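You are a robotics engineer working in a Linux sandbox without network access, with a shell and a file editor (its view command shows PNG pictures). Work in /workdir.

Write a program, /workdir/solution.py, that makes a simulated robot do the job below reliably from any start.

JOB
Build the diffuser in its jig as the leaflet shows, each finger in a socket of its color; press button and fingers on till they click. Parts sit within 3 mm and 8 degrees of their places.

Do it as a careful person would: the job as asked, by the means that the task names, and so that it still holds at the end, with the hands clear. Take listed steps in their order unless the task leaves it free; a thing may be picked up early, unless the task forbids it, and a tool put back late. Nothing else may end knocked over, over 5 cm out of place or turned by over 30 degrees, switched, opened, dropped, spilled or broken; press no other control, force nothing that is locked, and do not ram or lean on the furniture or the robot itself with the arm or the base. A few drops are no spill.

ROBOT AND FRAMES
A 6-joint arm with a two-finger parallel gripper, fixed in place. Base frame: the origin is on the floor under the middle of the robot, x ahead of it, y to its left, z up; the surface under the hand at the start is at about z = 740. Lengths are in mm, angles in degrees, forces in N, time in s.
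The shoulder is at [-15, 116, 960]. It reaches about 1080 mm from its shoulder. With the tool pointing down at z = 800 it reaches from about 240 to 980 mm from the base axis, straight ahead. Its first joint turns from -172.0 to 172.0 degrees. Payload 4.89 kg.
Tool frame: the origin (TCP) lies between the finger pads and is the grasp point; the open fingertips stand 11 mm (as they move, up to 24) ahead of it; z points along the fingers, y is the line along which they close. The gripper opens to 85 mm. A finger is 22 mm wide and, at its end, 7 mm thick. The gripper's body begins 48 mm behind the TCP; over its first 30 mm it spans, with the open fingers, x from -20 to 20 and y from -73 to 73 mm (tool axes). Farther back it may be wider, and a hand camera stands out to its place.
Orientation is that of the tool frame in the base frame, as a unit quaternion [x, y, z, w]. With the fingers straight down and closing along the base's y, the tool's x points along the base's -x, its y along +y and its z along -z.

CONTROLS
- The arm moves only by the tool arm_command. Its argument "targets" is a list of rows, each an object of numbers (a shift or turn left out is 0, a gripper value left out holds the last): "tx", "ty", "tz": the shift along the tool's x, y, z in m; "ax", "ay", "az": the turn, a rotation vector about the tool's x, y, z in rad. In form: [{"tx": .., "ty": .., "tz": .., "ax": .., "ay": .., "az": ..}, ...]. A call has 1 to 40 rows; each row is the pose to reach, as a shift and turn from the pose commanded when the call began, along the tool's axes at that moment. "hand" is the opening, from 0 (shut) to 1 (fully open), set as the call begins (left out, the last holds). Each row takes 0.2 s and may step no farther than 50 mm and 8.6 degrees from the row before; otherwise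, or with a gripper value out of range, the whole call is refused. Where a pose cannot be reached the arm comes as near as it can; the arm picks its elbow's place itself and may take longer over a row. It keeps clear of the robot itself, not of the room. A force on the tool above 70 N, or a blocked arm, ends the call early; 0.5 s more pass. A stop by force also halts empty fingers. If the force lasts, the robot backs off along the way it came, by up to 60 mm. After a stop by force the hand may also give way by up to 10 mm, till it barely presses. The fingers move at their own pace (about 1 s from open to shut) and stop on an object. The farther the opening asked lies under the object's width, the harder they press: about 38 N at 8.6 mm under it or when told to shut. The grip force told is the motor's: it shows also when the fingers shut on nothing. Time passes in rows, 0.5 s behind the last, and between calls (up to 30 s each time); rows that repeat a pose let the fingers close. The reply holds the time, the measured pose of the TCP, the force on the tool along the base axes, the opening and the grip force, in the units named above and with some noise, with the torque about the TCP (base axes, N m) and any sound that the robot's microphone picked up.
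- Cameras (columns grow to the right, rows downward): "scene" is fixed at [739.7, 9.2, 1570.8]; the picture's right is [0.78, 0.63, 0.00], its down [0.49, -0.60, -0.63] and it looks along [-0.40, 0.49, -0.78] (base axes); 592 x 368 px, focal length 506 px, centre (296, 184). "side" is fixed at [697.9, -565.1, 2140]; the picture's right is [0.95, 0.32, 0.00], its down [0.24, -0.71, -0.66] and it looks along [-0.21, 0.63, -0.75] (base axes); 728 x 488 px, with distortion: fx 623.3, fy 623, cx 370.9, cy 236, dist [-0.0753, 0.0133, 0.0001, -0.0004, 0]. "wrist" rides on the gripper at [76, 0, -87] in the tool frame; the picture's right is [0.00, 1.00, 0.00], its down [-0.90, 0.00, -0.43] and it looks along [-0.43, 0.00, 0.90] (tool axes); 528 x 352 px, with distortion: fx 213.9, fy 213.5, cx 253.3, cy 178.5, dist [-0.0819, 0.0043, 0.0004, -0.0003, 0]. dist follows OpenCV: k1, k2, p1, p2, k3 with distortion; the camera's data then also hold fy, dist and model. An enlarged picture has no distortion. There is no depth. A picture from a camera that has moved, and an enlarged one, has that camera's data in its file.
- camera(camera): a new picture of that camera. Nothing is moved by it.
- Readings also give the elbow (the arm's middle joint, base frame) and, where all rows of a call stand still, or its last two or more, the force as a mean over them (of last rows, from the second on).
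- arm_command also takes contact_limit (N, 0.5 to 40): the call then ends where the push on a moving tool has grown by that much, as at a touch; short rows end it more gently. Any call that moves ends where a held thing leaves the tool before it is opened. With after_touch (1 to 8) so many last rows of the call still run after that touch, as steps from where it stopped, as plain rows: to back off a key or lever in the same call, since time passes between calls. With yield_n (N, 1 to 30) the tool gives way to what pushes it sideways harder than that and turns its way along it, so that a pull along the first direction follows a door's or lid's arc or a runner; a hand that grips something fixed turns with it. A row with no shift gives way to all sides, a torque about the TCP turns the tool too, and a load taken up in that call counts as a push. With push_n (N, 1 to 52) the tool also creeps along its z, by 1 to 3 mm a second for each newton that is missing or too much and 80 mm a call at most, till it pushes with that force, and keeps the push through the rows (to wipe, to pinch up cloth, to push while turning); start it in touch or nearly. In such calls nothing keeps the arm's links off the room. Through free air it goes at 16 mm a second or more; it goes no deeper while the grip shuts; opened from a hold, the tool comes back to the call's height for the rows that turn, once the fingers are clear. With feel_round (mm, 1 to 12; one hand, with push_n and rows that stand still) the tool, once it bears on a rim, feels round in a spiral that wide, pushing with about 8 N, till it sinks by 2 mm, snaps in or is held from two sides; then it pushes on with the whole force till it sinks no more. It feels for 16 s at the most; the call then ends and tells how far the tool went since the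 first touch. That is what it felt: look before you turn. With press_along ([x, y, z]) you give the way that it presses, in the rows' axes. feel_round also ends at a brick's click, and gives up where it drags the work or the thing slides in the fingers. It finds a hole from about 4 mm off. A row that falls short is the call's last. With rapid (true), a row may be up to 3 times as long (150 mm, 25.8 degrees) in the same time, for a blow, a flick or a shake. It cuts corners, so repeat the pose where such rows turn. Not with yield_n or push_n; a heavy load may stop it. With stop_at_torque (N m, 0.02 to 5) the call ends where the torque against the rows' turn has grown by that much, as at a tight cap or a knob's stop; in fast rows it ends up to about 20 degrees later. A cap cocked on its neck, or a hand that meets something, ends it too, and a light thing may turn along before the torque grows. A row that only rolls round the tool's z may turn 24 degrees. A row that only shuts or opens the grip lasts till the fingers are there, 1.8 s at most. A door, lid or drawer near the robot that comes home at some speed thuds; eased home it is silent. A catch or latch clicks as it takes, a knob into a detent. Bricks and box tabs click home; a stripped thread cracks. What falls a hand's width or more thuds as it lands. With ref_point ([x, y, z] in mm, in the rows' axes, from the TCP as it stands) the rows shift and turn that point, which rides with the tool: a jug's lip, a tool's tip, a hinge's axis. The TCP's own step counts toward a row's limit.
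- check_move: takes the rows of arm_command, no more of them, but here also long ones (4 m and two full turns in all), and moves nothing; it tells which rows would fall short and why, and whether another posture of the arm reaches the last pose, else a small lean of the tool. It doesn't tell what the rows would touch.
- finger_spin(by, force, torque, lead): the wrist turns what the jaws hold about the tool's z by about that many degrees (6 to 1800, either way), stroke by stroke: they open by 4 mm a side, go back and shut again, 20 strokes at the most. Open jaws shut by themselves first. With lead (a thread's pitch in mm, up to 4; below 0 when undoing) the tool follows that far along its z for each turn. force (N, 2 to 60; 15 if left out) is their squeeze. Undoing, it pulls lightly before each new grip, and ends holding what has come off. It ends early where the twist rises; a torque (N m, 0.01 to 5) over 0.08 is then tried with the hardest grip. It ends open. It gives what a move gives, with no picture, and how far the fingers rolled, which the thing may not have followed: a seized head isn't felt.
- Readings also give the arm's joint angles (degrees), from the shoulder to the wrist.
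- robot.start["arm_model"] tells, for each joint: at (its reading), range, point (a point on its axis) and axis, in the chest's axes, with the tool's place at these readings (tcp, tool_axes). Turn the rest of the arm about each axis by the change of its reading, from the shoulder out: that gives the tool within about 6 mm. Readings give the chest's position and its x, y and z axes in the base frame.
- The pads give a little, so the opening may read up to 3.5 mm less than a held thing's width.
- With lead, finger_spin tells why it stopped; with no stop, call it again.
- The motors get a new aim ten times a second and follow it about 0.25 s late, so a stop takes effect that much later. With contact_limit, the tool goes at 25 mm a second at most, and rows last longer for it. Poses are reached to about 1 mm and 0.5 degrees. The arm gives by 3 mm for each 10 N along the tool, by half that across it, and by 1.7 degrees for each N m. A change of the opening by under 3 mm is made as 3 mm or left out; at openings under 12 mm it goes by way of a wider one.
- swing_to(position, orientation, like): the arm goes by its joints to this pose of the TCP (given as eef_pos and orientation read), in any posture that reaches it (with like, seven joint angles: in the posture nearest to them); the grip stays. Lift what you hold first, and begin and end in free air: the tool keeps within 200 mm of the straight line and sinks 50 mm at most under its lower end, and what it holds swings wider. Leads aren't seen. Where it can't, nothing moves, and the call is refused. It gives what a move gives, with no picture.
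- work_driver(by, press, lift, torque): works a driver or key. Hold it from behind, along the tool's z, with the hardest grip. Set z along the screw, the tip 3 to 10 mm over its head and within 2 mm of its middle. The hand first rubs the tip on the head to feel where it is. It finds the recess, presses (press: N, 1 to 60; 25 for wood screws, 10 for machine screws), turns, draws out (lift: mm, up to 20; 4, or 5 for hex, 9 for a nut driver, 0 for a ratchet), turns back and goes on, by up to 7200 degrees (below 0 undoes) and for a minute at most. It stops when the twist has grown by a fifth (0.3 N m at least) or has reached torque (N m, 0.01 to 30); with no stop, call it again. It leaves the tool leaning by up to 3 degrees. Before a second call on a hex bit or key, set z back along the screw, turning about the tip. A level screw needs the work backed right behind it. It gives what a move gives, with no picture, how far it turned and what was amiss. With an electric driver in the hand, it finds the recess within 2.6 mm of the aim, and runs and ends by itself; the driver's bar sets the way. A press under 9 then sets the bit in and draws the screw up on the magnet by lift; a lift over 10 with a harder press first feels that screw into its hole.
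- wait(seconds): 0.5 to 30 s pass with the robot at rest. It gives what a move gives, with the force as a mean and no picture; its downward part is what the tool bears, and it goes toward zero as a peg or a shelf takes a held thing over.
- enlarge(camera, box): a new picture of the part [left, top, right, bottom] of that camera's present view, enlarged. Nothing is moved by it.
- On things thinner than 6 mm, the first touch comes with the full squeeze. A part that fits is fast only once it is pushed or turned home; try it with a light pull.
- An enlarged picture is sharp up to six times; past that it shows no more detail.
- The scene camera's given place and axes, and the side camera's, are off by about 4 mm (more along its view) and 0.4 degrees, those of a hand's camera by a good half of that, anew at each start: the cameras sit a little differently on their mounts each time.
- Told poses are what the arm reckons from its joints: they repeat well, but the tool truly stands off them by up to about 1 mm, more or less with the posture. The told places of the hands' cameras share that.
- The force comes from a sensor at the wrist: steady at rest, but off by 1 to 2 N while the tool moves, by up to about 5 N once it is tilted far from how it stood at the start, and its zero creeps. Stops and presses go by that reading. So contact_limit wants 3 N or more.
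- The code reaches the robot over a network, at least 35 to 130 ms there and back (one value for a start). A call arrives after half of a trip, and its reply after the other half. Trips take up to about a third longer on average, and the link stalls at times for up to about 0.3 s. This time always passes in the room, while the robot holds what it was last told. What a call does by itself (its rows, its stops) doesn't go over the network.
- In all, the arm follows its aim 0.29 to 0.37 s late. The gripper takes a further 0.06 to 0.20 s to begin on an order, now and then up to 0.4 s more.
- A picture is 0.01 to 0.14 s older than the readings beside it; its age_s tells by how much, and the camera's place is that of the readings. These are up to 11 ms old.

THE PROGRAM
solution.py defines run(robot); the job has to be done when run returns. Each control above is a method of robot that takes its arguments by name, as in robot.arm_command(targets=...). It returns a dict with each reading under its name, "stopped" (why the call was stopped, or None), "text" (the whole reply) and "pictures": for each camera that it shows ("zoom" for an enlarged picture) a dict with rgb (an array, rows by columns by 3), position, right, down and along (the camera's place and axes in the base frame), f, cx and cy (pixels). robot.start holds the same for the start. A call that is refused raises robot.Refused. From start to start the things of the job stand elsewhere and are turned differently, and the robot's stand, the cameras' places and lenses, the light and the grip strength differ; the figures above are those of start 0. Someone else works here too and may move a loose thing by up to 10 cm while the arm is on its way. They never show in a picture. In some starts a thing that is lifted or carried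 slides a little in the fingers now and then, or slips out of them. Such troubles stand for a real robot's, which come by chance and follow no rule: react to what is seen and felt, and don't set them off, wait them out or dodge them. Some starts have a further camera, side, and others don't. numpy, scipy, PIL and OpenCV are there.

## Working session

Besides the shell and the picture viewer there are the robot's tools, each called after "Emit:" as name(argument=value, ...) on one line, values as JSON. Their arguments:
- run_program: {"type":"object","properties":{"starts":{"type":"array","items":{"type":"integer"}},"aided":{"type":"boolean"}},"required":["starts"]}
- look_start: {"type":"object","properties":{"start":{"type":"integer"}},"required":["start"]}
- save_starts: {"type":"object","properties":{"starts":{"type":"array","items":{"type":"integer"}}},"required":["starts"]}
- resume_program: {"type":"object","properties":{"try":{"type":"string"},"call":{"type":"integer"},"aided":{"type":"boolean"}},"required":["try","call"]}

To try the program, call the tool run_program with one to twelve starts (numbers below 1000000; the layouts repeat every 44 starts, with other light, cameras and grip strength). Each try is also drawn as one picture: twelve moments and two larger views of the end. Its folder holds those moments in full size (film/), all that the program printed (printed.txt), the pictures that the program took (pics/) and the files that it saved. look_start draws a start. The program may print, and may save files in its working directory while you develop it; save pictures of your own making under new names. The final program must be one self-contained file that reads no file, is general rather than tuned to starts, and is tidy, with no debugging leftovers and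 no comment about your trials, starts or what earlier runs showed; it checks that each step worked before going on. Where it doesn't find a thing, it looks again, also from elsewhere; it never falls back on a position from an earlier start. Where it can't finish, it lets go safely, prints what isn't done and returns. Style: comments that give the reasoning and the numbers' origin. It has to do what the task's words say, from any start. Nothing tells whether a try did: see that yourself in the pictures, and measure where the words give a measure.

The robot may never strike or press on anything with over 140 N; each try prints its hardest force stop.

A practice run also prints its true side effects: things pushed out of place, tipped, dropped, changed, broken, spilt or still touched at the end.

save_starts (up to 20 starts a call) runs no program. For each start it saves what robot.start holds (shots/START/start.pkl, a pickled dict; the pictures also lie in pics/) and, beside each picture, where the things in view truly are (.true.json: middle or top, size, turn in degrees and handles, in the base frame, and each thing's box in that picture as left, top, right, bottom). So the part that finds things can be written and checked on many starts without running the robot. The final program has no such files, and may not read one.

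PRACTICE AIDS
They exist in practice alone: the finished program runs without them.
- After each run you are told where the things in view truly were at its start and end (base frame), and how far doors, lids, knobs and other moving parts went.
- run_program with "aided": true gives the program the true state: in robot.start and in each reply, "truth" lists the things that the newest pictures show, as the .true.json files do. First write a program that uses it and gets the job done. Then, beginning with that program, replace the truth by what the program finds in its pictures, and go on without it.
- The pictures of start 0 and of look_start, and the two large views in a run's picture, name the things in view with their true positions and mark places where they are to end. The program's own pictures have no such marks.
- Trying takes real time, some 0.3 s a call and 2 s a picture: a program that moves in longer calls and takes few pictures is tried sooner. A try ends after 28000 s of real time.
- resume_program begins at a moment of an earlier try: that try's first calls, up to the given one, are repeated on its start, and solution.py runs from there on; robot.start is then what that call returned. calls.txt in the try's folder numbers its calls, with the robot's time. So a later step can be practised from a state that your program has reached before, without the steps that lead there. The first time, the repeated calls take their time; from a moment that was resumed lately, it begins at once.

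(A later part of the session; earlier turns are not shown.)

```bash
cd /workdir/dev/src; cat 10_head.py 20_vision.py
```

```text
"""Builds the hair-dryer diffuser in its jig.

The leaflet's order is: bowl (it stands in the jig), air baffle over the post,
face plate, centre button, three long pink fingers, three short teal fingers.

The hand's camera does the measuring; it is first calibrated on the six holes
of the finger rack. Fingers lie on the bench but go in upright, so each one is
taken with a leaning hand, swung upright, stood in the rack, and taken again
from above for a straight push into its socket. One that leaves the hand no
room for that is first rolled clear or laid in the open.

Lengths are in mm, angles in degrees, forces in N. Sizes of parts and of the
station were measured in calibrated close-ups; sizes of the hand come from its
description and from photographs of it.
"""
import contextlib
import copy
import itertools
from dataclasses import dataclass, replace
from functools import cached_property, lru_cache, partial

import cv2
import numpy as np
from scipy import ndimage
from scipy.optimize import least_squares
from scipy.spatial.transform import Rotation

UP = np.array([0.0, 0.0, 1.0])
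NOMINAL_TABLE = 740.0       # from the task; refined by the calibration

# Heights are over the bench top.
RACK_TOP, RACK_HALF, RACK_HOLE = 12.0, np.array([41.0, 66.0]), 5.3
RACK_HOLES = np.array([(x, y, RACK_TOP) for y in (-50, 0, 50) for x in (25, -25)])
RIM_TOP, RIM_RADIUS, RIM_INSIDE, POST_TOP = 92.0, 61.4, 58.6, 112.0
PLATE_FACE, PLATE_RADIUS, SOCKET_CIRCLE, SOCKET_RING = 8.0, 58.5, 40.0, 9.4
PEG, FINGER_RADIUS, BUTTON_RADIUS = 8.0, 7.0, 11.0
# Height of each part's underside when it is home.
SEAT = {"baffle": 56.5, "plate": 79.0, "button": 101.5}
FACE_HOME = SEAT["plate"] + PLATE_FACE

# Outlines as (height, radius). A finger's heights count from its shoulder.
FINGER_PEG = {"pink": [(-8, 3.1), (-6.5, 4.4), (0, 4.4)],
              "teal": [(-8, 2.1), (-6.5, 3.4), (0, 3.4)]}
FINGER_BODY = {"pink": [(0, 6.9), (12, 6.9), (24, 5.9), (34, 4.7), (35.6, 3.1)],
               "teal": [(0, 6.9), (11.5, 6.9), (18, 5.7), (23.7, 4.1), (24.7, 2.6)]}
BUTTON_BODY = [(0, 10.8), (13.5, 11), (16.3, 9), (17.4, 0.5)]
# The long finger rests on its taper, tip down; the short one lies level.
FINGER_DIP = {"pink": 5.0, "teal": 0.0}
FINGER_TOP = {colour: body[-1][0] for colour, body in FINGER_BODY.items()}
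FINGERS = ("pink", "teal")
ORDER = ("baffle", "plate", "button") + FINGERS
# Height of the middle of each part, peg included.
MIDDLE = {"baffle": 12.5, "plate": 11.0, "button": 8.7, **{c: (FINGER_TOP[c] - PEG) / 2 for c in FINGERS}}
# What the pads close on in an upright part: its width, how low they may go (3 to 4 mm
# over the flange or floor), and the height of its middle.
HUB = {"baffle": (16, 7.0, 14.0), "plate": (24, 11.0, 16.0), "button": (22, 3.5, 9.0),
       "pink": (14, 3.0, 8.0), "teal": (14, 3.0, 8.0)}
# Things as obstacles: tubes about their axis, as (bottom, top, inner radius, outer radius).
# The bowl is a cone on a collar, so it overhangs the bench.
SOLIDS = {"bowl": [(0, 45, 0, 41), (45, 55, 0, 49), (55, 65, 0, 56), (65, SEAT["plate"], 0, RIM_RADIUS),
                   (65, RIM_TOP, RIM_INSIDE, RIM_RADIUS), (0, POST_TOP, 0, 4)],
          "baffle": [(0, 3, 0, 24), (3, 25, 0, 8)],
          "plate": [(0, PLATE_FACE, 0, PLATE_RADIUS), (PLATE_FACE, 22, 0, 12)],
          "button": [(0, 17.4, 0, BUTTON_RADIUS)],
          **{c: [(-PEG, 0, 0, FINGER_PEG[c][-1][1]), (0, FINGER_TOP[c], 0, FINGER_RADIUS)] for c in FINGERS}}
NAMES = {"baffle": "air baffle", "plate": "face plate", "button": "centre button",
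         "pink": "long finger", "teal": "short finger"}


class Setback(Exception):
    """A step did not work out; it may be tried again."""


class GiveUp(Exception):
    """The job cannot be finished."""


def heading(angle):
    return np.array([np.cos(np.radians(angle)), np.sin(np.radians(angle)), 0.0])


def bearing(vector):
    return float(np.degrees(np.arctan2(vector[1], vector[0])))


def wrap(angle, period=360.0):
    return (angle + period / 2) % period - period / 2


def norm(vectors):
    return np.linalg.norm(vectors, axis=-1)


def angle_between(a, b):
    return float(np.degrees(np.arctan2(norm(np.cross(a, b)), a @ b)))


def turn(degrees):
    return Rotation.from_rotvec(np.radians(degrees)).as_matrix()


def level(point, z):
    return np.array([point[0], point[1], z], float)


# ---------------------------------------------------------------- pictures

class View:
    """A picture with its camera; mount is the camera's shift and turn from its told pose."""

    def __init__(self, picture, mount=np.zeros(6), white=np.ones(3)):
        self.told_p = np.array(picture["position"], float)
        axes = np.array([picture["right"], picture["down"], picture["along"]], float).T
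        self.told_R = Rotation.from_matrix(axes).as_matrix()
        self.focal = np.array([picture["f"], picture.get("fy") or picture["f"]], float)
        self.centre = np.array([picture["cx"], picture["cy"]], float)
        self.dist = picture.get("dist")
        self.rgb = (np.asarray(picture["rgb"]) / white).astype(np.float32)
        self.size = np.array(self.rgb.shape[1::-1])
        self.remount(mount)

    def remount(self, mount):
        self.p = self.told_p + self.told_R @ mount[:3]
        self.R = self.told_R @ turn(mount[3:])

    def depth(self, points):
        return (points - self.p) @ self.R[:, 2]

    def project(self, points):
        local = (points - self.p) @ self.R
        x, y = np.moveaxis(local[..., :2] / np.maximum(local[..., 2:], 1e-3), -1, 0)
        if self.dist is not None:
            k1, k2, p1, p2, k3 = self.dist
            rr = np.minimum(x * x + y * y, 3.5)     # the lens model folds back farther out
            k = 1 + k1 * rr + k2 * rr ** 2 + k3 * rr ** 3
            x, y = (x * k + 2 * p1 * x * y + p2 * (rr + 2 * x * x),
                    y * k + 2 * p2 * x * y + p1 * (rr + 2 * y * y))
        return self.centre + self.focal * np.stack([x, y], -1)

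    def shows(self, points, margin=0.0):
        pixel = self.project(points)
        return ((pixel > margin) & (pixel < self.size - margin)).all(-1)

    def sample(self, pixels):
        """Colours at a grid of pixel positions; NaN outside the picture."""
        x, y = np.moveaxis(np.clip(pixels - 0.5, -9, 9999).astype(np.float32), -1, 0)
        return cv2.remap(self.rgb, x.copy(), y.copy(), cv2.INTER_LINEAR, borderValue=(np.nan,) * 3)

    def blank(self, points):
        """Takes what lies behind a convex body out of the picture."""
        hull = cv2.convexHull(np.rint(np.clip(self.project(points), -5e3, 5e3)).astype(np.int32))
        self.rgb[cv2.fillConvexPoly(np.zeros(self.rgb.shape[:2], np.uint8), hull, 1) > 0] = np.nan

    def without(self, bodies, rim=2.0):
        """A copy with these bodies (their points) and a rim round them taken out."""
        view = copy.deepcopy(self)
        for points in bodies:
            view.blank(swollen(points, rim))
        return view

    def from_above(self, centre, half, step):
        """The level plane through centre, to scale: its colours and its points."""
        ticks = np.arange(-half, half + step / 2, step)
        x, y = np.meshgrid(ticks, ticks)
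        points = centre + np.stack([x, y, 0 * x], -1)
        return self.sample(self.project(points)), points


def swollen(points, rim):
    return np.concatenate([points + shift for shift in rim * np.r_[np.eye(3), -np.eye(3)]])


def tone(rgb, name):
    """How much of a part's colour a pixel has. Pink is told from the red box by its blue."""
    r, g, b = np.moveaxis(rgb, -1, 0)
    if name == "pink":
        return np.minimum(r - g, 3 * (b - g))
    if name == "teal":
        return np.minimum(g - r, b - r)
    return -g if name == "dark" else g


def purity(rgb, name):
    """Tone apart from brightness: about 0.27 on a finger, under 0.05 on bench and mats."""
    return np.nan_to_num(tone(rgb, name) / (rgb.sum(-1) + 0.1))


def disc(radius):
    return cv2.getStructuringElement(cv2.MORPH_ELLIPSE, (2 * round(radius) + 1,) * 2)


def blobs(mask, points, smallest, largest):
    """The points of each connected patch whose area (mm2) lies within the limits."""
    labels, _ = ndimage.label(mask)
    cell = norm(points[0, 1] - points[0, 0]) ** 2
    found = []
    for number, window in enumerate(ndimage.find_objects(labels), 1):
        patch = points[window][labels[window] == number]
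        if smallest <= len(patch) * cell <= largest:
            found.append(patch)
    return found


def dark_spots(rgb, points, across, ratio):
    """Mask of spots up to so many mm across that are darker than all round them."""
    step = norm(points[0, 1] - points[0, 0])
    green = cv2.GaussianBlur(np.nan_to_num(rgb[..., 1]), (0, 0), 0.7)
    ground = cv2.morphologyEx(green, cv2.MORPH_CLOSE, disc(across / 2 / step))
    return (green < ratio * ground) & np.isfinite(rgb[..., 1])


# ------------------------------------------------------ fitting the models

def lathe(profile, at=(0.0, 0.0)):
    """Points on the circles of a round piece about the z axis."""
    angle = np.linspace(0, 2 * np.pi, 72, endpoint=False)
    return np.concatenate([np.c_[at[0] + r * np.cos(angle), at[1] + r * np.sin(angle), z + 0 * angle]
                           for z, r in profile])


def socket_offset(index):
    """Socket 0 is pink and lies on the plate's x axis; the colours alternate."""
    return SOCKET_CIRCLE * heading(60 * index)


def socket_colour(index):
    return ("pink", "teal")[index % 2]


# A model is a list of convex pieces, each with the tone that is higher inside
# its outline than outside ("any" where that depends on what lies behind).
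MODELS = {
    "hole": [(lathe([(0, RACK_HOLE)]), "dark")],
    "bowl": [(lathe([(RIM_TOP, RIM_INSIDE)]), "dark"), (lathe([(RIM_TOP, RIM_RADIUS)]), "any")],
    "baffle": [(lathe([(25, 4.5)]), "dark"), (lathe([(25, 8)]), "any"), (lathe([(0, 24), (3, 24)]), "any")],
    "button": [(lathe(BUTTON_BODY), "dark")],
    "plate": [(lathe([(PLATE_FACE, SOCKET_RING)], socket_offset(k)), socket_colour(k)) for k in range(6)],
    **{c: [(lathe(FINGER_PEG[c]), c), (lathe(FINGER_BODY[c]), c)] for c in FINGERS},
}


@dataclass(eq=False)
class Thing:
    """A part and its pose: p is the middle of its underside (a finger's shoulder), R's z its axis."""
    kind: str
    p: np.ndarray
    R: np.ndarray
    match: float = 0.0      # share of the model's outline that the picture confirmed

    @property
    def axis(self):
        return self.R[:, 2]

    @property
    def upright(self):
        return self.axis[2] > 0.94

    @property
    def middle(self):
        return self.place(MIDDLE[self.kind] * UP)

    def moved(self, change):
        """After a shift along and a turn about its own axes."""
        return Thing(self.kind, self.p + self.R @ change[:3], self.R @ turn(change[3:]))

    def place(self, points):
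        return self.p + points @ self.R.T

    def own(self, points):
        """Points in its own coordinates."""
        return (points - self.p) @ self.R

    def carried_by(self, tool):
        """From the tool's coordinates to the room's."""
        return Thing(self.kind, tool.place(self.p), tool.R @ self.R, self.match)

    def seen_from(self, tool):
        """From the room's coordinates to the tool's."""
        return Thing(self.kind, tool.own(self.p), tool.R.T @ self.R, self.match)


def outline(view, thing):
    """Points along the model's visible outline: (own coordinates, outward normals, tone) a piece."""
    pieces = MODELS[thing.kind]
    pixels = [view.project(thing.place(points)).astype(np.float32) for points, _ in pieces]
    hulls = [cv2.convexHull(pixel, returnPoints=False)[:, 0] for pixel in pixels]
    scale = view.focal[0] / view.depth(thing.p)
    for k, (points, name) in enumerate(pieces):
        loop = np.append(hulls[k], hulls[k][0])
        edges = np.diff(pixels[k][loop], axis=0)
        run = np.append(0, np.cumsum(norm(edges)))
        at = np.linspace(0, run[-1], int(np.clip(run[-1] / scale / 0.8, 24, 120)), endpoint=False)
        own = np.stack([np.interp(at, run, column) for column in points[loop].T], -1)
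        edge = edges[np.searchsorted(run, at, "right") - 1]
        normals = np.c_[edge[:, 1], -edge[:, 0]] / norm(edge)[:, None]
        pixel = view.project(thing.place(own))
        normals *= np.sign(((pixel - pixel.mean(0)) * normals).sum(1))[:, None]
        keep = np.ones(len(own), bool)
        if thing.kind in FINGERS:           # peg and body each cover a stretch of the other
            other = pixels[1 - k][hulls[1 - k]]
            keep = np.array([cv2.pointPolygonTest(other, tuple(u), True) < -0.4 * scale for u in pixel])
        if keep.any():
            yield own[keep], normals[keep], name


def find_edges(view, thing, span):
    """Seeks the picture's edge within span mm of each outline point.

    Gives the points, their normals, the edge pixels, px per mm, which are real edges,
    and which are in sight at all.
    """
    found = []
    offsets = np.arange(-span - 1, span + 1.01, 0.05)
    for own, normals, name in outline(view, thing):
        world = thing.place(own)
        scale = view.focal[0] / view.depth(world)
        line = view.project(world)[:, None] + (normals * scale[:, None])[:, None] * offsets[:, None]
        colours = view.sample(line)
        blur = max(0.2, 1.2 / scale.mean()) / 0.05
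        slope = -ndimage.gaussian_filter1d(tone(colours, name), blur, axis=1, order=1)
        in_sight = np.isfinite(slope[:, len(offsets) // 2])
        slope = np.nan_to_num(abs(slope) if name == "any" else slope)
        peaks = (slope[:, 1:-1] >= slope[:, :-2]) & (slope[:, 1:-1] > slope[:, 2:])
        best = 1 + (slope[:, 1:-1] * peaks * np.exp(-0.5 * (offsets[1:-1] / span) ** 2)).argmax(1)
        rows = np.arange(len(own))
        # An edge is a step of at least 3.5 % of the bench's white; grain stays under that.
        step = slope[rows, best] * blur * np.sqrt(2 * np.pi)
        found.append((own, normals, line[rows, best], scale, in_sight & (step > 0.035), in_sight))
    return [np.concatenate(column) for column in zip(*found)]


def track(views, guess, freedom, spans=(3.0, 1.5, 0.8, 0.6)):
    """Fits a thing's outline to the pictures' edges.

    freedom is how far the guess may be off: mm along, then degrees about, its own axes.
    """
    change, freedom = np.zeros(6), np.array(freedom, float)
    for span in spans:
        edges = [find_edges(view, guess.moved(change), span) for view in views]
        real, in_sight = (np.concatenate([e[k] for e in edges]) for k in (4, 5))

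        def gaps(trial):
            thing = guess.moved(trial)
            return np.concatenate([((view.project(thing.place(own)) - seen) * normals).sum(1) / scale
                                   for view, (own, normals, seen, scale, _, _) in zip(views, edges)])

        def errors(trial):
            # Far edges belong to something else and count for less and less. Neighbouring
            # points err alike, so each is trusted to 0.5 mm only against the guess.
            gap, soft = gaps(trial)[real], span / 3
            return np.append(np.sign(gap) * soft * np.sqrt(np.log1p((gap / soft) ** 2)) / 0.5,
                             trial / freedom)

        change = least_squares(errors, change, x_scale=np.minimum(freedom, 1), max_nfev=15).x
    thing = guess.moved(change)
    thing.match = float(np.sum(real & (abs(gaps(change)) < 0.4)) / max(in_sight.sum(), len(real) / 4))
    return thing


# Freedoms of a thing that stands, of a plate, of a finger that lies (its x is down), and of anything.
STANDING, FLAT = (9, 9, 0.1, 0.1, 0.1, 0.1), (9, 9, 0.1, 0.1, 0.1, 20)
LYING, FREE = (0.1, 9, 9, 30, 0.2, 0.1), (9, 9, 9, 30, 30, 5)
# On the post; the button's one outline cannot tell height and lean as well.
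ON_POST = {"baffle": (3, 3, 9, 3, 3, 0.1), "plate": (3, 3, 9, 3, 3, 9), "button": (2, 2, 0.1, 0.1, 0.1, 0.1)}


def resting_freedom(part):
    return FLAT if part.kind == "plate" else STANDING if abs(part.axis[2]) > 0.94 else LYING


def lying_finger(colour, shoulder, angle, floor):
    """A finger at rest on a floor, its tip toward angle."""
    dip = FINGER_DIP[colour]
    rise = FINGER_RADIUS * np.cos(np.radians(dip)) + FINGER_BODY[colour][1][0] * np.sin(np.radians(dip))
    return Thing(colour, level(shoulder, floor + rise), turn(angle * UP) @ turn([0, 90 + dip, 0]))


def floor_under(finger):
    """The floor that a finger would lie flat on."""
    return finger.p[2] - lying_finger(finger.kind, finger.p, 0, 0.0).p[2]


def lies_flat(finger):
    return abs(angle_between(finger.axis, UP) - 90 - FINGER_DIP[finger.kind]) < 4


def part_along(kind, middle, axis):
    R = turn(bearing(axis) * UP) @ turn([0, angle_between(axis, UP), 0])
    return Thing(kind, middle - MIDDLE[kind] * R[:, 2], R)


def rest_poses(rough):
    """The ways in which a part that was spotted from afar may rest."""
    if rough.kind == "button":
        floor = level(rough.middle, solid_points(rough)[:, 2].min())
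        return [Thing("button", floor, np.eye(3))] + [part_along("button", floor + BUTTON_RADIUS * UP, heading(angle))
                                                      for angle in range(0, 360, 30)]
    if rough.upright:
        return [rough]
    shoulder = rough.place(2 * MIDDLE[rough.kind] * UP)     # a finger's patch of colour can be read end for end
    return [rough, lying_finger(rough.kind, shoulder, bearing(-rough.axis), floor_under(rough))]


def best_rest_pose(view, rough):
    best = max((track([view], guess, resting_freedom(guess)) for guess in rest_poses(rough)), key=lambda fit: fit.match)
    if best.kind == "button" and best.upright:
        # On its dome it has much the same outline, but shows its bore, which is as wide as the rack's holes.
        bore = Thing("hole", best.place(2 * MIDDLE["button"] * UP), np.eye(3))
        if track([view], bore, ON_POST["button"]).match > 0.6:
            return track([view], part_along("button", best.middle, -UP), STANDING)
    return best


def fingers_from_silhouettes(views, rough):
    """Likely poses of a finger that may stand, lie or lean any way, from views of two sides."""
    colour, patches = rough.kind, []
    for view in views:
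        mask = ndimage.binary_opening(purity(view.rgb, colour) > 0.12, disc(2))
        if not mask.any():
            return []
        labels, _ = ndimage.label(mask)
        pixels = np.argwhere(mask)[:, ::-1] + 0.5
        # The patch with the most colour within a finger's length of where it is expected.
        reach = 25 * view.focal[0] / view.depth(rough.middle)
        weights = np.exp(-(norm(pixels - view.project(rough.middle)) / reach) ** 2)
        pixels = pixels[labels[mask] == np.bincount(labels[mask], weights).argmax()]
        patches.append(pixels[::len(pixels) // 200 + 1])
    means = np.array([patch.mean(0) for patch in patches])
    middle = least_squares(lambda p: np.ravel([view.project(p) for view in views] - means), rough.middle).x
    # The finger is a row of balls here. They should cover the patches, and lie on them.
    heights = np.linspace(-PEG + 3, FINGER_TOP[colour] - 3, 10)
    radii = np.interp(heights, *np.transpose(FINGER_PEG[colour] + FINGER_BODY[colour]))
    random = np.random.default_rng(0)
    axes, middles = random.normal(size=(600, 3)), middle + random.normal(0, 2, (600, 3))
    for spread in (0.3, 0.15, 0.08, 0.0):
        axes /= norm(axes)[:, None]
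        balls = middles[:, None] + (heights - MIDDLE[colour])[:, None] * axes[:, None]
        scores = 0
        for view, patch in zip(views, patches):
            centres, scale = view.project(balls), view.focal[0] / view.depth(middle)
            gaps = norm(centres[:, :, None] - patch) / scale
            colours = view.sample(centres)
            scores += (gaps < radii[:, None] + 0.5).any(1).mean(1)
            scores += np.where(np.isfinite(colours[..., 0]), purity(colours, colour) > 0.12, 0.7).mean(1)
        best = np.repeat(np.argsort(-scores)[:20], 30)
        axes = axes[best] + random.normal(0, spread, (600, 3))
        middles = middles[best] + random.normal(0, 12 * spread, (600, 3))
    return [part_along(colour, middles[k], way * axes[k]) for k in (0, 150, 300) for way in (1, -1)]
```

```bash
cd /workdir/dev/src; cat 25_spotting.py 30_arm.py
```

```text
# ------------------------------------------------- spotting things from afar

def spot_rack(view, table, robot_at):
    """The rack, a 2 x 3 grid of holes in a board paler than its mat, or None."""
    middle = view.p + view.R[:, 2] * (table + RACK_TOP - view.p[2]) / view.R[2, 2]
    step = max(0.8, 0.7 * view.depth(middle) / view.focal[0])
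    rgb, points = view.from_above(middle, 400 * step, step)
    spots = np.reshape([patch.mean(0) for patch in blobs(dark_spots(rgb, points, 24, 0.75), points, 35, 260)], (-1, 3))
    board = np.array([(x, y, RACK_TOP) for x in (-33, 0, 33) for y in (-60, -25, 25, 60)])
    around = np.array([(x, y, 0) for x in (-56, 0, 56) for y in (-82, -25, 25, 82) if x or abs(y) > 80])
    best, best_score = None, 0.0
    for a, b in zip(*np.nonzero(abs(norm(spots[:, None] - spots) - 50) < 4)):
        R = turn((bearing(spots[b] - spots[a]) - 90) * UP)
        if R[:, 1] @ (spots[a] - robot_at) < 0:     # its y axis is the one that leads away from the robot
            continue
        for hole in RACK_HOLES[:4]:
            rack = Thing("rack", spots[a] - R @ hole, R)
            gaps = norm(rack.place(RACK_HOLES)[:, None] - spots)
            hits = gaps.min(1) < 5
            if hits.sum() < 4:                      # fingers may stand in a hole or two
                continue
            pale, dim = (np.nan_to_num(view.sample(view.project(rack.place(grid))[None])[0, :, 1])
                         for grid in (board, around))
            contrast = np.percentile(pale, 20) / (np.median(dim) + 1e-3)
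            score = hits.sum() + min(contrast, 2)
            if contrast > 1.25 and score > best_score:
                seen, own = spots[gaps.argmin(1)][hits], RACK_HOLES[hits]
                twist = np.sum(((seen - seen.mean(0)) @ [1, 1j, 0]) * np.conj((own - own.mean(0)) @ [1, 1j, 0]))
                R_fit = turn(np.degrees(np.angle(twist)) * UP)
                best, best_score = Thing("rack", seen.mean(0) - R_fit @ own.mean(0), R_fit), score
    return best


def spot_plates(rgb, points, floor):
    """Plates, by their ring of pink and teal sockets 40 mm apart."""
    rings = {colour: np.reshape([patch.mean(0) for patch in blobs(purity(rgb, colour) > 0.1, points, 70, 340)], (-1, 3))
             for colour in FINGERS}
    found = []
    for pink in rings["pink"]:
        for teal in rings["teal"][abs(norm(rings["teal"] - pink) - SOCKET_CIRCLE) < 4]:
            for side in (120, -120):
                angle = bearing(teal - pink) + side
                plate = Thing("plate", level(pink - SOCKET_CIRCLE * heading(angle), floor), turn(angle * UP))
                hits = sum(norm((rings[socket_colour(k)] - plate.place(socket_offset(k)))[:, :2]).min() < 6
                           for k in range(6))
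                if hits >= 4 and all(norm(other.p - plate.p) > 30 for other in found):
                    found.append(plate)
    return found


@lru_cache(maxsize=None)
def finger_stencil(colour, angle):
    """A lying finger from above at 1 px a mm, shoulder in the middle: positive on it, negative round it."""
    shape = np.zeros((81, 81), np.uint8)
    finger = lying_finger(colour, np.zeros(3), angle, 0.0)
    for points, _ in MODELS[colour]:
        corners = np.rint((finger.place(points)[:, :2] + 40) * 16).astype(np.int32)
        cv2.fillConvexPoly(shape, cv2.convexHull(corners), 1, shift=4)
    border = cv2.dilate(shape, disc(3)) - shape
    return ((shape - 0.6 * border) / shape.sum()).astype(np.float32)


def spot_fingers(rgb, points, colour, floor, least=0.55):
    """Lying fingers in a top view at 1 px a mm. A patch may hold several that touch."""
    labels, _ = ndimage.label(purity(rgb, colour) > 0.12)
    found = []
    for number, window in enumerate(ndimage.find_objects(labels), 1):
        window = tuple(slice(max(side.start - 5, 0), side.stop + 5) for side in window)
        mask, places = (labels[window] == number).astype(np.float32), points[window]
        while 150 < mask.sum() < 1900:      # from half a short finger to three long ones
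            scores = [cv2.filter2D(mask, -1, finger_stencil(colour, angle), borderType=cv2.BORDER_CONSTANT)
                      for angle in range(0, 360, 10)]
            k, row, column = np.unravel_index(np.argmax(scores), np.shape(scores))
            if scores[k][row, column] < least:
                break
            found.append(lying_finger(colour, places[row, column], 10 * k, floor))
            mask[distance_to(found[-1], places) < 2] = 0
    return found


def spot_strays(rgb, points, floor, smallest):
    """Patches of a finger's colour of any shape; each is taken for a finger on its peg for now."""
    return [Thing(colour, level(patch.mean(0), floor + PEG), np.eye(3)) for colour in FINGERS
            for patch in blobs(ndimage.binary_opening(purity(rgb, colour) > 0.12, disc(2)), points, smallest, 1200)]


def socket_filled(view, socket):
    """An empty socket has a dark mouth in its coloured ring; a finger covers it."""
    mouth, ring = (np.nanmedian(tone(view.sample(view.project(socket.place(lathe([(0, radius)])))[None]), socket.kind))
                   for radius in (1.0, SOCKET_RING - 1))
    return bool(mouth > 0.4 * ring)


def spot_standing_fingers(view, holes):
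    """Fingers that stand in these holes: their colour shows all along the axis."""
    found = []
    for hole in holes:
        for colour in FINGERS:
            pixels = view.project(hole + np.linspace(0, FINGER_TOP[colour], 8)[:, None] * UP)
            if np.mean(purity(view.sample(pixels[None]), colour) > 0.12) > 0.8:
                found.append(Thing(colour, hole, np.eye(3)))
    return found


def spot_buttons(rgb, points, floor):
    """A grey patch with paler or more coloured ground all round it. Its gloss can be as bright as the mat."""
    smooth = cv2.GaussianBlur(rgb, (0, 0), 1.0)
    pale, coloured = smooth[..., 1], np.ptp(smooth, axis=-1) / (smooth.mean(-1) + 0.1)      # about 0.13 on the mat
    # In any pose the patch is over 12 mm across; seen aslant it reaches up to 18 mm from its middle.
    palest, most_coloured = (cv2.dilate(np.nan_to_num(layer, nan=9), disc(6)) for layer in (pale, coloured))
    rows, columns = np.nonzero((palest < 0.85) & (most_coloured < 0.11))
    ring = np.rint(lathe([(0, 18)])[::4, :2]).astype(int) + 18
    ground = [np.pad(layer, 18, constant_values=np.nan)[rows + ring[:, :1], columns + ring[:, 1:]]
              for layer in (pale, coloured)]
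    differs = (ground[0] > 1.25 * palest[rows, columns]) | (ground[1] > most_coloured[rows, columns] + 0.05)
    mask = np.zeros(pale.shape, bool)
    mask[rows, columns] = differs.sum(0) >= 0.8 * np.maximum(np.isfinite(ground[0]).sum(0), 10)
    return [Thing("button", level(patch.mean(0), floor), np.eye(3)) for patch in blobs(mask, points, 12, 300)]


def spot_baffles(rgb, points, floor):
    """The baffle shows best by its dark bore (64 mm2) in a pale hub."""
    colourless = np.maximum(purity(rgb, "pink"), purity(rgb, "teal")) < 0.12
    mask = dark_spots(rgb, points, 13, 0.5) & ndimage.binary_erosion(colourless, disc(4))
    return [Thing("baffle", level(patch.mean(0), floor), np.eye(3)) for patch in blobs(mask, points, 30, 100)
            if norm(patch - patch.mean(0)).max() < 1.6 * np.sqrt(len(patch) / np.pi)]       # about round


def box_distance(excess):
    """Signed distance from a box, given by how much points exceed it along each axis."""
    return norm(np.maximum(excess, 0)) + np.minimum(excess.max(-1), 0)


def distance_to(thing, points):
    own = thing.own(points)
    r, z = norm(own[..., :2]), own[..., 2]
    return np.min([box_distance(np.stack([np.maximum(r - outer, inner - r) if inner else r - outer,
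                                          np.maximum(bottom - z, z - top)], -1))
                   for bottom, top, inner, outer in SOLIDS[thing.kind]], axis=0)


def extents(kind):
    """A part's bottom and top along its axis, and its greatest width."""
    return SOLIDS[kind][0][0], SOLIDS[kind][-1][1], 2 * max(outer for *_, outer in SOLIDS[kind])


def solid_points(thing):
    return thing.place(lathe([(z, outer) for bottom, top, _, outer in SOLIDS[thing.kind] for z in (bottom, top)])[::3])


# ------------------------------------------------------------ hand and arm

FULL_OPENING, PAD_HALF = 85.0, 11.0
CAMERA_AT = np.array([75.7, 0.0, -87.0])
TIP_LINE = 0.06     # the fingertips show from 3.5 degrees under the camera's axis on


@dataclass(frozen=True, eq=False)
class Pose:
    """A tool pose with the closing line level.

    yaw is the heading of the camera's side; it is not wrapped, so that a move
    never turns through the last joint's stop. tilt swings the fingers toward
    that heading, which lifts the camera.
    """
    p: np.ndarray
    yaw: float
    tilt: float = 0.0

    @cached_property
    def R(self):
        ahead = heading(self.yaw)
        return np.c_[ahead, np.cross(-UP, ahead), -UP] @ turn([0, self.tilt, 0])

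    def shifted(self, shift):
        return Pose(self.p + shift, self.yaw, self.tilt)

    def at(self, point):
        return Pose(np.array(point, float), self.yaw, self.tilt)

    def place(self, points):
        return self.p + points @ self.R.T

    def own(self, points):
        return (points - self.p) @ self.R

    def line_to(self, goal, step=45.0, angle=8.0):
        """Evenly spaced poses up to goal; the defaults stay under a row's 50 mm and 8.6 degrees."""
        swing = np.hypot(goal.yaw - self.yaw, goal.tilt - self.tilt)
        count = max(1, int(np.ceil(max(norm(goal.p - self.p) / step, swing / angle))))
        return [Pose(self.p + t * (goal.p - self.p), self.yaw + t * (goal.yaw - self.yaw),
                     self.tilt + t * (goal.tilt - self.tilt)) for t in np.arange(1, count + 1) / count]


def tip_lead(opening):
    """How far the fingertips stand ahead of the TCP; they swing on 57.5 mm links (checked by touch)."""
    return np.sqrt(57.5 ** 2 - (opening / 2 - 5.7) ** 2) - 33.4


def tip_drop(opening, tilt):
    """How far the pads' lowest corner lies under the TCP."""
    return tip_lead(opening) * np.cos(np.radians(tilt)) + PAD_HALF * abs(np.sin(np.radians(tilt)))


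def box_points(low, high, spacing):
    ticks = [np.linspace(a, b, int(np.ceil((b - a) / spacing)) + 1) for a, b in zip(low, high)]
    return np.stack(np.meshgrid(*ticks), -1).reshape(-1, 3)


@lru_cache(maxsize=None)
def hand_points(opening):
    """Points over the hand's surface in tool coordinates: (the pads' ends, all the rest)."""
    gap, tip = opening / 2, tip_lead(opening)
    pad = box_points([-PAD_HALF, gap, tip - 8], [PAD_HALF, gap + 7, tip], 4)
    # Sections of a finger as (z, half width, inner y, outer y), from pad to housing.
    sections = np.array([(tip - 8, 11, gap, gap + 14), (tip - 36, 12, gap, gap + 15),
                         (tip - 48, 20, gap, gap + 31), (-68, 20, 10, max(66, gap + 31)),
                         (-92, 20, 10, max(66, gap + 31))])
    links = []
    for z in np.arange(sections[0, 0], sections[-1, 0], -7):
        half, inner, outer = (np.interp(-z, -sections[:, 0], sections[:, k]) for k in (1, 2, 3))
        links += [(x, y, z) for x in (-half, 0, half) for y in (inner, (inner + outer) / 2, outer)]
    mirror = np.array([1, -1, 1])
    housing = lathe([(-64, 22)] + [(z, 39) for z in range(-85, -200, -22)])[::4]
    camera = CAMERA_AT + box_points([-14, -14, -27], [14, 14, 1], 14) @ turn([0, -25.5, 0]).T
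    back_box = box_points([-58, -13, -122], [-36, 13, -72], 13)
    return np.r_[pad, pad * mirror], np.r_[links, links * mirror, housing, camera, back_box]


def jaw_points(opening):
    """Points that fill the space between the pads."""
    return box_points([-PAD_HALF, -opening / 2, tip_lead(opening) - 36], [PAD_HALF, opening / 2, tip_lead(opening)], 5)


class Linkage:
    """Closed-form reach of the elbow-up arm, with its lengths taken from the arm model."""

    def __init__(self, start):
        model = start["arm_model"]
        chest = np.array(start["chest position"], float)
        points, tcp = chest + np.array(model["point"]), chest + np.array(model["tcp"])
        self.base = points[0]
        out, side = heading(model["at"][0]), heading(model["at"][0] + 90)
        flat = [np.array([(p - self.base) @ out, p[2]]) for p in points]
        self.upper, self.fore = norm(flat[3] - flat[1]), norm(flat[4] - flat[3])
        self.offset = (points[6] - self.base) @ side
        self.tool = (tcp - points[5]) @ np.array(model["tool_axes"])[2]
        wrist = tcp - self.tool * np.array(model["tool_axes"])[2]
        self.link = norm(wrist - points[5])

    def homeward(self, point):
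        """The yaw with the last joint in mid-range: the camera faces the robot."""
        return bearing(point - self.base) + 172

    def wrist(self, pose):
        """Middles of the three wrist housings, or None if the pose is out of easy reach."""
        x, _, z = pose.R.T
        last = pose.p - self.tool * z
        spoke = (last - self.base)[:2]
        if norm(spoke) < 1.3 * self.offset:
            return None
        swing = bearing(spoke) - np.degrees(np.arcsin(self.offset / norm(spoke)))
        side = heading(swing + 90)
        link = np.cross(side, z)
        if norm(link) < 0.45:       # within 27 degrees of the wrist's singular pose
            return None
        link /= norm(link)
        middle = last + self.link * link
        span = np.hypot((middle - self.base) @ heading(swing), middle[2] - self.base[2])
        bend = (span ** 2 - self.upper ** 2 - self.fore ** 2) / (2 * self.upper * self.fore)
        roll = np.degrees(np.arctan2(np.cross(link, x) @ z, link @ x))
        # The elbow's range is 2 to 164 degrees and the last joint's +-175; keep inside.
        if not np.cos(np.radians(152)) < bend < np.cos(np.radians(11)) or abs(roll) > 169:
            return None
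        return np.array([last, middle, middle - self.offset * side])


class Arm:
    """Sends poses as rows and keeps track of the commanded pose that rows count from."""

    def __init__(self, robot):
        self.robot = robot
        self.reading = robot.start
        self.linkage = Linkage(robot.start)
        self.opening = self.width
        self.clicked = False
        self.pose = Pose(self.p, self.linkage.homeward(self.p))
        self.resume_from_reading()

    @property
    def p(self):
        return np.array(self.reading["eef_pos"], float)

    @property
    def width(self):
        return float(self.reading["gripper_width"])

    @property
    def force(self):
        return np.array(self.reading["contact_force"], float)

    @property
    def tool(self):
        """The pose as read; it lies up to 1 mm off the commanded one."""
        return Thing("tool", self.p, Rotation.from_quat(self.reading["orientation"]).as_matrix())

    def resume_from_reading(self):
        self.R = self.tool.R
        yaw = self.pose.yaw + wrap(bearing(self.R[:, 1]) + 90 - self.pose.yaw)
        self.pose = Pose(self.p, yaw, float(np.degrees(np.arctan2(self.R[:, 2] @ heading(yaw), -self.R[2, 2]))))

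    def rows(self, poses):
        return [dict(zip(("tx", "ty", "tz", "ax", "ay", "az"),
                         map(float, np.r_[(pose.p - self.pose.p) @ self.R / 1000,
                                          Rotation.from_matrix(self.R.T @ pose.R).as_rotvec()])))
                for pose in poses]

    def send(self, poses, **options):
        """Runs the poses; False if the arm was stopped or fell short on the way."""
        for first in range(0, len(poses), 40):
            part = poses[first:first + 40]
            self.reading = self.robot.arm_command(targets=self.rows(part), **options)
            heard = [line for line in self.reading["text"].splitlines() if line.startswith("heard")]
            self.clicked |= any("snap" in line or "click" in line for line in heard)
            # A load bends the arm off its aim; without one, such a gap means that it fell short.
            short = norm(self.p - part[-1].p) > 8 and norm(self.force) < 6 and first + 40 >= len(poses)
            if self.reading["stopped"] or short or "out of reach" in self.reading["text"]:
                self.stopped_on(part)
                return False
            self.pose, self.R = part[-1], part[-1].R
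        return True

    def stopped_on(self, poses):
        """After a touch the commanded pose lies on the rows' line, else it is the measured one."""
        way = poses[-1].p - self.pose.p
        if "lies on" in self.reading["text"] and norm(way) > 0:
            self.pose = self.pose.shifted(way * ((self.p - self.pose.p) @ way) / (way @ way))
        else:
            self.resume_from_reading()

    def set_hand(self, opening):
        """Opens to so many mm, or shuts with 0. The call lasts till the fingers are there."""
        if opening == 0 or abs(opening - self.width) > 1:
            self.send([self.pose], hand=opening / FULL_OPENING)
        self.opening = self.width

    def slide(self, point, step=12.0):
        """A short straight move that ends at rest."""
        goal = self.pose.at(point)
        return self.send(self.pose.line_to(goal, step) + [goal])

    def feel(self, point, limit, step=5.0):
        """Goes straight toward point; True if it met a push of limit N on the way."""
        return not self.send(self.pose.line_to(self.pose.at(point), step), contact_limit=limit)

    def centre_on(self, point):
        """Takes out the sideways part of the arm's standing error, as far as joint friction lets it."""
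        for _ in range(3):
            error = level(point - self.p, 0)
            if norm(error) < 0.55:
                break
            self.slide(self.pose.p + 0.8 * error)
```

```bash
cd /workdir/dev/src; cat 40_bench.py 60_eyes.py
```

```text
# --------------------------------------------------------------- the bench

# The station's frame lies under the jig: x to the right, y away from the robot.
JIG_FROM_RACK = np.array([-150.0, 50.0, 0.0])
LEGS, LEG_TOP = np.array([59 * heading(angle) for angle in (0, 90, 180, 270)]), 74.0
# What the hand keeps off, as corners of boxes: the rack, the neighbours' work (hair rollers
# and their taller heater on the left, a folding brush on the right), and the jig's legs.
BRUSH = np.array([(315, -70, -99), (425, 5, 24)])
KEEP_OFF = [((109, -116, -99), (191, 16, RACK_TOP)), ((-900, -165, -99), (-243, 200, 68)),
            ((-900, -165, -99), (-415, 200, 140)), BRUSH,
            *((leg - (7, 7, 99), leg + (7, 7, LEG_TOP)) for leg in LEGS)]
# The leaflets stand behind the mat and lean back by 35 degrees. Until the foot of the
# diffuser's has been seen, and for the neighbours', the mat's edge plus 25 mm stands for it.
LEAFLET_FOOT, LEAFLET_LEAN, LEAFLET_TOP, LEAFLET_HALF = 149.0, np.radians(35), 275.0, 185.0
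# Where parts are sought: from the bench's edge to the leaflets, but not on the rollers' mat.
PARTS_RIGHT, PARTS_FRONT, ROLLER_MAT_CORNER = 420.0, -430.0, (-240.0, -170.0)
TALLEST = 140.0


def sits_at(part, home, slack=1.0):
    """The task's measure, 3 mm and 8 degrees. The plate repeats every 120 degrees; all else is round.

    A picture from above tells height only by size, to about 3 mm, so that is allowed for.
    """
    turned = wrap(bearing(part.R[:, 0]) - bearing(home.R[:, 0]), 120) * (part.kind == "plate")
    return (norm((part.p - home.p) * [1, 1, 0.5]) < 3 * slack
            and max(angle_between(part.axis, home.axis), abs(turned)) < 8 * slack)


class Bench:
    """What stands where, and how much room that leaves."""

    def __init__(self, rack):
        self.rack = rack
        self.table = float(rack.p[2])
        self.station = Thing("station", rack.place(JIG_FROM_RACK), rack.R)
        self.bowl = Thing("bowl", self.station.p, rack.R)
        self.loose, self.built = [], []
        self.mirages = []                   # things that looked like parts only from afar
        self.foot = (0.0, LEAFLET_FOOT)     # the leaflet's foot, as slope and offset of a line

    @property
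    def holes(self):
        return self.rack.place(RACK_HOLES)

    def fitted(self, kind):
        return [part for part in self.built if part.kind == kind]

    def known(self, kind):
        return [part for part in self.loose if part.kind == kind]

    def missing(self, kind):
        """How many parts of a kind are still to be fitted."""
        return (3 if kind in FINGERS else 1) - len(self.fitted(kind))

    def next_kind(self):
        return next((kind for kind in ORDER if self.missing(kind)), None)

    def home(self, kind):
        """The place of a part on the post. The leaflet's top view has a pink socket toward the reader."""
        return Thing(kind, self.bowl.p + SEAT[kind] * UP, self.station.R @ turn(-90 * UP))

    def socket(self, index):
        """The place of a finger that is home."""
        plate = self.fitted("plate")[0]
        return Thing(socket_colour(index), plate.place(socket_offset(index) + PLATE_FACE * UP), plate.R)

    def open_sockets(self, colour):
        sockets = [self.socket(index) for index in range(6) if socket_colour(index) == colour]
        return [socket for socket in sockets if all(norm(finger.p - socket.p) > 15 for finger in self.fitted(colour))]

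    def socket_under(self, finger):
        """The open socket that a loose finger stands in, clicked or not; or None."""
        return next((socket for socket in self.open_sockets(finger.kind) if sits_at(finger, socket, 2)), None)

    def on_jig(self, point):
        return norm((point - self.bowl.p)[:2]) < RIM_RADIUS and point[2] > self.table + SEAT["baffle"]

    def floor_at(self, point):
        """The height of what a thing there rests on: face plate, rack or bench."""
        on_rack = (abs(self.rack.own(point)[:2]) < RACK_HALF).all()
        return self.table + (FACE_HOME if self.on_jig(point) else RACK_TOP * on_rack)

    def rests_plainly(self, finger):
        """Is it all on the bench, or all on the rack? Only then one picture tells its pose."""
        floors = {self.floor_at(finger.place(height * UP)) for height in (-PEG, FINGER_TOP[finger.kind])}
        return len(floors) == 1 and not self.on_jig(finger.middle)

    def leaflet_foot(self, x):
        foot = np.polyval(self.foot, x)
        return np.where(abs(x) < LEAFLET_HALF, foot, np.clip(foot, LEAFLET_FOOT - 20, LEAFLET_FOOT))

    def room(self, points, ignore=None):
        """The least distance from points to anything but the bench top."""
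        own = self.station.own(points)
        slope = (self.leaflet_foot(own[:, 0]) - own[:, 1]) * np.cos(LEAFLET_LEAN) + own[:, 2] * np.sin(LEAFLET_LEAN)
        gaps = [np.maximum(slope, own[:, 2] - LEAFLET_TOP).min()]
        near = own[:, 2] < max(TALLEST + 30, own[:, 2].min() + 30)
        own, points = own[near], points[near]
        gaps += [box_distance(np.maximum(low - own, own - high)).min() for low, high in KEEP_OFF]
        gaps += [distance_to(thing, points).min() for thing in [self.bowl] + self.built + self.loose
                 if thing is not ignore]
        return min(gaps)

    def find_leaflet(self, view):
        """Its foot is the straight line behind the jig where bench or mat give way to cream card."""
        x, y = np.meshgrid(np.arange(-150.0, 151, 3), np.arange(105.0, 250))
        feet = []
        for slope in np.arange(-0.3, 0.31, 0.01):
            rgb = view.sample(view.project(self.station.place(np.stack([x, y + slope * x, 0 * x], -1))))
            # About 0.017 on the card and 0.004 on the bench. The cold mat and warm parts are cut off.
            warmth = ndimage.correlate1d((rgb[..., 0] - rgb[..., 2]) / (rgb.sum(-1) + 0.1), np.full(5, 0.2), axis=0)
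            warmth = np.clip(warmth, 0, 0.025)
            steps = np.nan_to_num(warmth[6:] - warmth[:-6]).mean(1)
            feet.append((steps.max(), slope, y[steps.argmax() + 3, 0]))
        step, slope, offset = max(feet)
        if step > 0.004:
            self.foot = (slope, offset - 3)     # the line is good to about 3 mm

    def behind_jig(self, eye, points):
        """Which points the jig, or what is built on it, hides from an eye. It is taken in slices."""
        slices = [(self.bowl.p, height, radius) for height, radius in
                  ((10, 42), (28, 42), (48, 44), (62, 55), (78, 63), (RIM_TOP, 63))]
        slices += [(leg, height, 9) for leg in self.station.place(LEGS) for height in (12, 30, 48, 66)]
        slices += [(self.bowl.p, height, 49) for height in (105, 123)] * (len(self.built) > 3)
        start = points @ [1, 1j, 0]
        drift = (eye @ [1, 1j, 0] - start) / (eye[2] - points[..., 2])
        return np.any([abs(start + drift * (self.table + height - points[..., 2]) - centre @ [1, 1j, 0]) < radius
                       for centre, height, radius in slices], axis=0)

    def hidden_share(self, eye, points):
        return 0.0 if self.on_jig(points.mean(0)) else self.behind_jig(eye, points).mean()

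    def in_sight(self, view, points):
        """Which points of the search area a picture shows; the fingertips cut in under its middle."""
        local, own = (points - view.p) @ view.R, self.station.own(points)[..., :2]
        on_brush = ((own > BRUSH[0, :2] - 10) & (own < BRUSH[1, :2] + 10)).all(-1)      # it is teal, too
        # The leaflets show pink and teal pictures from about 20 mm above their foot on.
        x, y = np.moveaxis(own, -1, 0)
        in_area = (((x > ROLLER_MAT_CORNER[0]) | (y < ROLLER_MAT_CORNER[1])) & (x < PARTS_RIGHT)
                   & (y > PARTS_FRONT) & (y < self.leaflet_foot(x) + 14))
        return (view.shows(points) & (local[..., 1] < TIP_LINE * local[..., 2]) & in_area & ~on_brush
                & ~self.behind_jig(view.p, points))

    def spot(self, view, centre, half):
        """Rough poses of the loose parts in a picture, and of the fingers' colours that are left over."""
        def top_view(height, explained):
            rest = view.without(map(solid_points, explained))
            rgb, points = rest.from_above(level(centre, self.table + height), half, 1.0)
            rgb[~self.in_sight(view, points)] = np.nan
            return rgb, points

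        found = spot_standing_fingers(view, self.holes[self.in_sight(view, self.holes)])
        if self.missing("plate"):
            found += spot_plates(*top_view(FINGER_RADIUS, []), self.table)
        low = top_view(FINGER_RADIUS, found)
        others = [part for colour in FINGERS for part in spot_fingers(*low, colour, self.table)]
        if self.missing("button"):
            others += spot_buttons(*low, self.table)
        if self.missing("baffle"):      # the rack's holes look like its bore
            others += [part for part in spot_baffles(*top_view(25, found), self.table)
                       if norm((self.holes - part.p)[:, :2]).min() > 12]
        # A loose plate that is only partly in the picture would pass for strays.
        strays = [] if self.missing("plate") else spot_strays(*top_view(FINGER_RADIUS, found + others), self.table, 70)
        for part in others + strays:
            part.p[2] += self.floor_at(part.middle) - self.table
        return found + others, strays

    def update(self, view, centre, half):
        """Replaces what was known of the part of the bench that the picture shows."""
        found, strays = self.spot(view, centre, half)

        def outdated(part):
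            points = solid_points(part)
            return (self.in_sight(view, points).all() and (abs(points - centre)[:, :2] < half).all()
                    or any(new.kind == part.kind and distance_to(new, part.middle) < 3 for new in found))

        self.loose = [part for part in self.loose if not outdated(part)]
        self.add(found)
        self.add_strays(strays)

    def add(self, parts):
        for part in parts:
            if all(part.kind != ghost.kind or norm(part.middle - ghost.middle) > 8 for ghost in self.mirages):
                self.loose.append(part)

    def add_strays(self, strays):
        """Colour close to a known finger is a piece of that finger."""
        for stray in strays:
            if all(distance_to(part, stray.p) > 12 for part in self.known(stray.kind)):
                self.add([stray])

    def colours_on_jig(self, ring_colours=FINGERS):
        """The points of each fitted finger, and of the socket rings."""
        rings = [self.socket(index) for index in range(6 * len(self.fitted("plate")))]
        return ([solid_points(part) for part in self.built if part.kind in FINGERS]
                + [ring.place(lathe([(0, SOCKET_RING)])) for ring in rings if ring.kind in ring_colours])

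    def update_jig(self, view):
        """Measures bowl and plate anew, as they are loose in the jig, and notes what lies on the plate."""
        bare = view.without(self.colours_on_jig(()), 0)
        bowl = track([bare], self.bowl, STANDING)
        if bowl.match < 0.4:
            raise Setback("the bowl is not seen upright in its jig")
        self.bowl = Thing("bowl", level(bowl.p, self.table), self.bowl.R)
        self.loose = [part for part in self.loose if not self.on_jig(part.middle)]
        for before in self.fitted("plate"):
            seen = track([bare], before, (3, 3, 0.5, 0.1, 0.1, 6))
            if seen.match < 0.4:
                raise Setback("the face plate is not seen in the bowl")
            plate = Thing("plate", level(seen.p, before.p[2]), turn(bearing(seen.R[:, 0]) * UP))
            self.built[1:] = [plate] + [part.seen_from(before).carried_by(plate) for part in self.built[2:]]
            self.spot_on_plate(view, plate.place(PLATE_FACE * UP))

    def spot_on_plate(self, view, face):
        def top_view(explained):
            rgb, points = view.without(explained).from_above(face + FINGER_RADIUS * UP, RIM_RADIUS, 1.0)
            rgb[norm((points - face)[..., :2]) > RIM_RADIUS - 2] = np.nan
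            return rgb, points

        if self.missing("button"):
            return self.add([part for part in spot_buttons(*top_view([]), face[2]) if norm(part.p - face) > 16])
        # A lying finger fills nine tenths of its stencil; a ring with a finger standing in it, two thirds.
        with_rings = top_view(self.colours_on_jig(()))
        lying = [part for colour in FINGERS for part in spot_fingers(*with_rings, colour, face[2], 0.76)]
        self.add(lying)
        standing = [socket for colour in FINGERS for socket in self.open_sockets(colour) if socket_filled(view, socket)]
        rest = top_view(self.colours_on_jig() + [solid_points(part) for part in lying])
        self.add_strays(standing + spot_strays(*rest, face[2], 40))

    def spot_on_post(self, view, kind):
        """A part that slipped out of the hand may have come down over the post by itself."""
        guesses = [self.home(kind)]
        if kind == "plate":
            guesses = spot_plates(*view.from_above(guesses[0].place(PLATE_FACE * UP), 75, 1.0), guesses[0].p[2])
        return [part for part in (track([view], guess, ON_POST[kind]) for guess in guesses) if part.match > 0.6]


# ---------------------------------------------------------- the hand's camera

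CREAM = np.array([1.12, 1.08, 1.0])     # the rack's colour against the bench's white


class Eyes:
    """Takes pictures with the hand's camera, corrected for its mount and colour cast."""

    def __init__(self, robot, arm):
        self.robot, self.arm = robot, arm
        self.mount, self.white = np.zeros(6), np.full(3, 170.0)
        self.lens = View(robot.start["pictures"]["wrist"])      # kept in tool coordinates
        self.lens.p, self.lens.R = CAMERA_AT, arm.tool.R.T @ self.lens.R
        self.offsets = []

    def view(self, reply):
        """The told camera place can stand 2 mm off the told tool, the same way in any pose.

        Turning the hand would double that error, so it is taken out; the mean is free of noise.
        """
        self.arm.reading = {**self.arm.reading, **reply}
        picture, = reply["pictures"].values()
        self.offsets.append(picture["position"] - self.arm.tool.place(CAMERA_AT))
        return View({**picture, "position": picture["position"] - np.mean(self.offsets, 0)}, self.mount, self.white)

    def whole(self):
        return self.view(self.robot.camera(camera="wrist"))

    def zoom(self, points, lowest_row=np.inf):
        """An enlargement round the points; past six times it would show no more."""
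        pixels = self.lens.project(self.arm.tool.own(points))
        pixels = np.clip(pixels, 0, np.minimum(self.lens.size, (np.inf, lowest_row)))
        low, high = pixels.min(0), pixels.max(0)
        half = self.lens.size / 2 * np.clip(((high - low + 8) / self.lens.size).max(), 1 / 6, 1)
        middle = np.clip((low + high) / 2, half, self.lens.size - half)
        box = np.rint(np.r_[middle - half, middle + half]).astype(int).tolist()
        return self.view(self.robot.enlarge(camera="wrist", box=box))

    def patch(self, centre, radius):
        """A picture of the bench round a point."""
        return self.zoom(centre + lathe([(0, radius)]), self.lens.centre[1] + TIP_LINE * self.lens.focal[1])

    def close_up(self, thing, rim=5.0):
        """A picture of a thing, with the hand's own fingers blanked out."""
        view = self.zoom(swollen(solid_points(thing), rim))
        gap, tip = self.arm.width / 2 - 0.8, tip_lead(self.arm.width) + 0.8
        for low, high in (((-12, gap, tip - 40), (12, gap + 17, tip)), ((-20, gap + 2, -60), (20, gap + 34, tip - 40))):
            for side in (1, -1):
                view.blank(self.arm.tool.place(box_points(low, high, 99) * [1, side, 1]))
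        return view

    def balance(self, view, rack):
        board = view.from_above(rack.p + RACK_TOP * UP, 30, 2.0)[0]
        self.white = self.white * np.nanmedian(board, axis=(0, 1)) / CREAM

    @staticmethod
    def sight_holes(view, rack):
        """The numbers of the rack's open holes in a picture, and their pixels."""
        rgb, points = view.from_above(rack.p + RACK_TOP * UP, 80, 0.5)
        spots = [patch.mean(0) for patch in blobs(dark_spots(rgb, points, 20, 0.75), points, 55, 130)]
        holes, sighted = rack.place(RACK_HOLES), {}
        for spot in spots:
            number = int(norm(holes - spot).argmin())
            hole = track([view], Thing("hole", spot, np.eye(3)), STANDING, (1.5, 0.8, 0.6))
            if norm(holes[number] - spot) < 15 and hole.match > 0.8:
                sighted[number] = view.project(hole.p)
        return sighted

    def calibrate(self, sightings, rack):
        """Solves for the mount and the rack's pose so that all pictures agree on the holes."""
        def errors(values):
            holes = rack.moved(np.r_[values[6:9], 0, 0, values[9]]).place(RACK_HOLES)
            misses = []
            for view, sighted in sightings:
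                view.remount(values[:6])
                misses += [(view.project(holes[k]) - pixel) * view.depth(holes[k]) / view.focal
                           for k, pixel in sighted.items()]
            # Holes are found to 0.2 mm; the task gives the mount as off by about 2.5 mm and 0.25 degrees.
            return np.r_[np.ravel(misses) / 0.2, values / [2.5, 2.5, 4, 0.25, 0.25, 0.25, 30, 30, 10, 10]]

        fit = least_squares(errors, np.r_[self.mount, np.zeros(4)], loss="soft_l1", f_scale=2.0)
        self.mount = fit.x[:6]
        return rack.moved(np.r_[fit.x[6:9], 0, 0, fit.x[9]]), 0.2 * np.sqrt(np.mean(fit.fun[:-10] ** 2))
```

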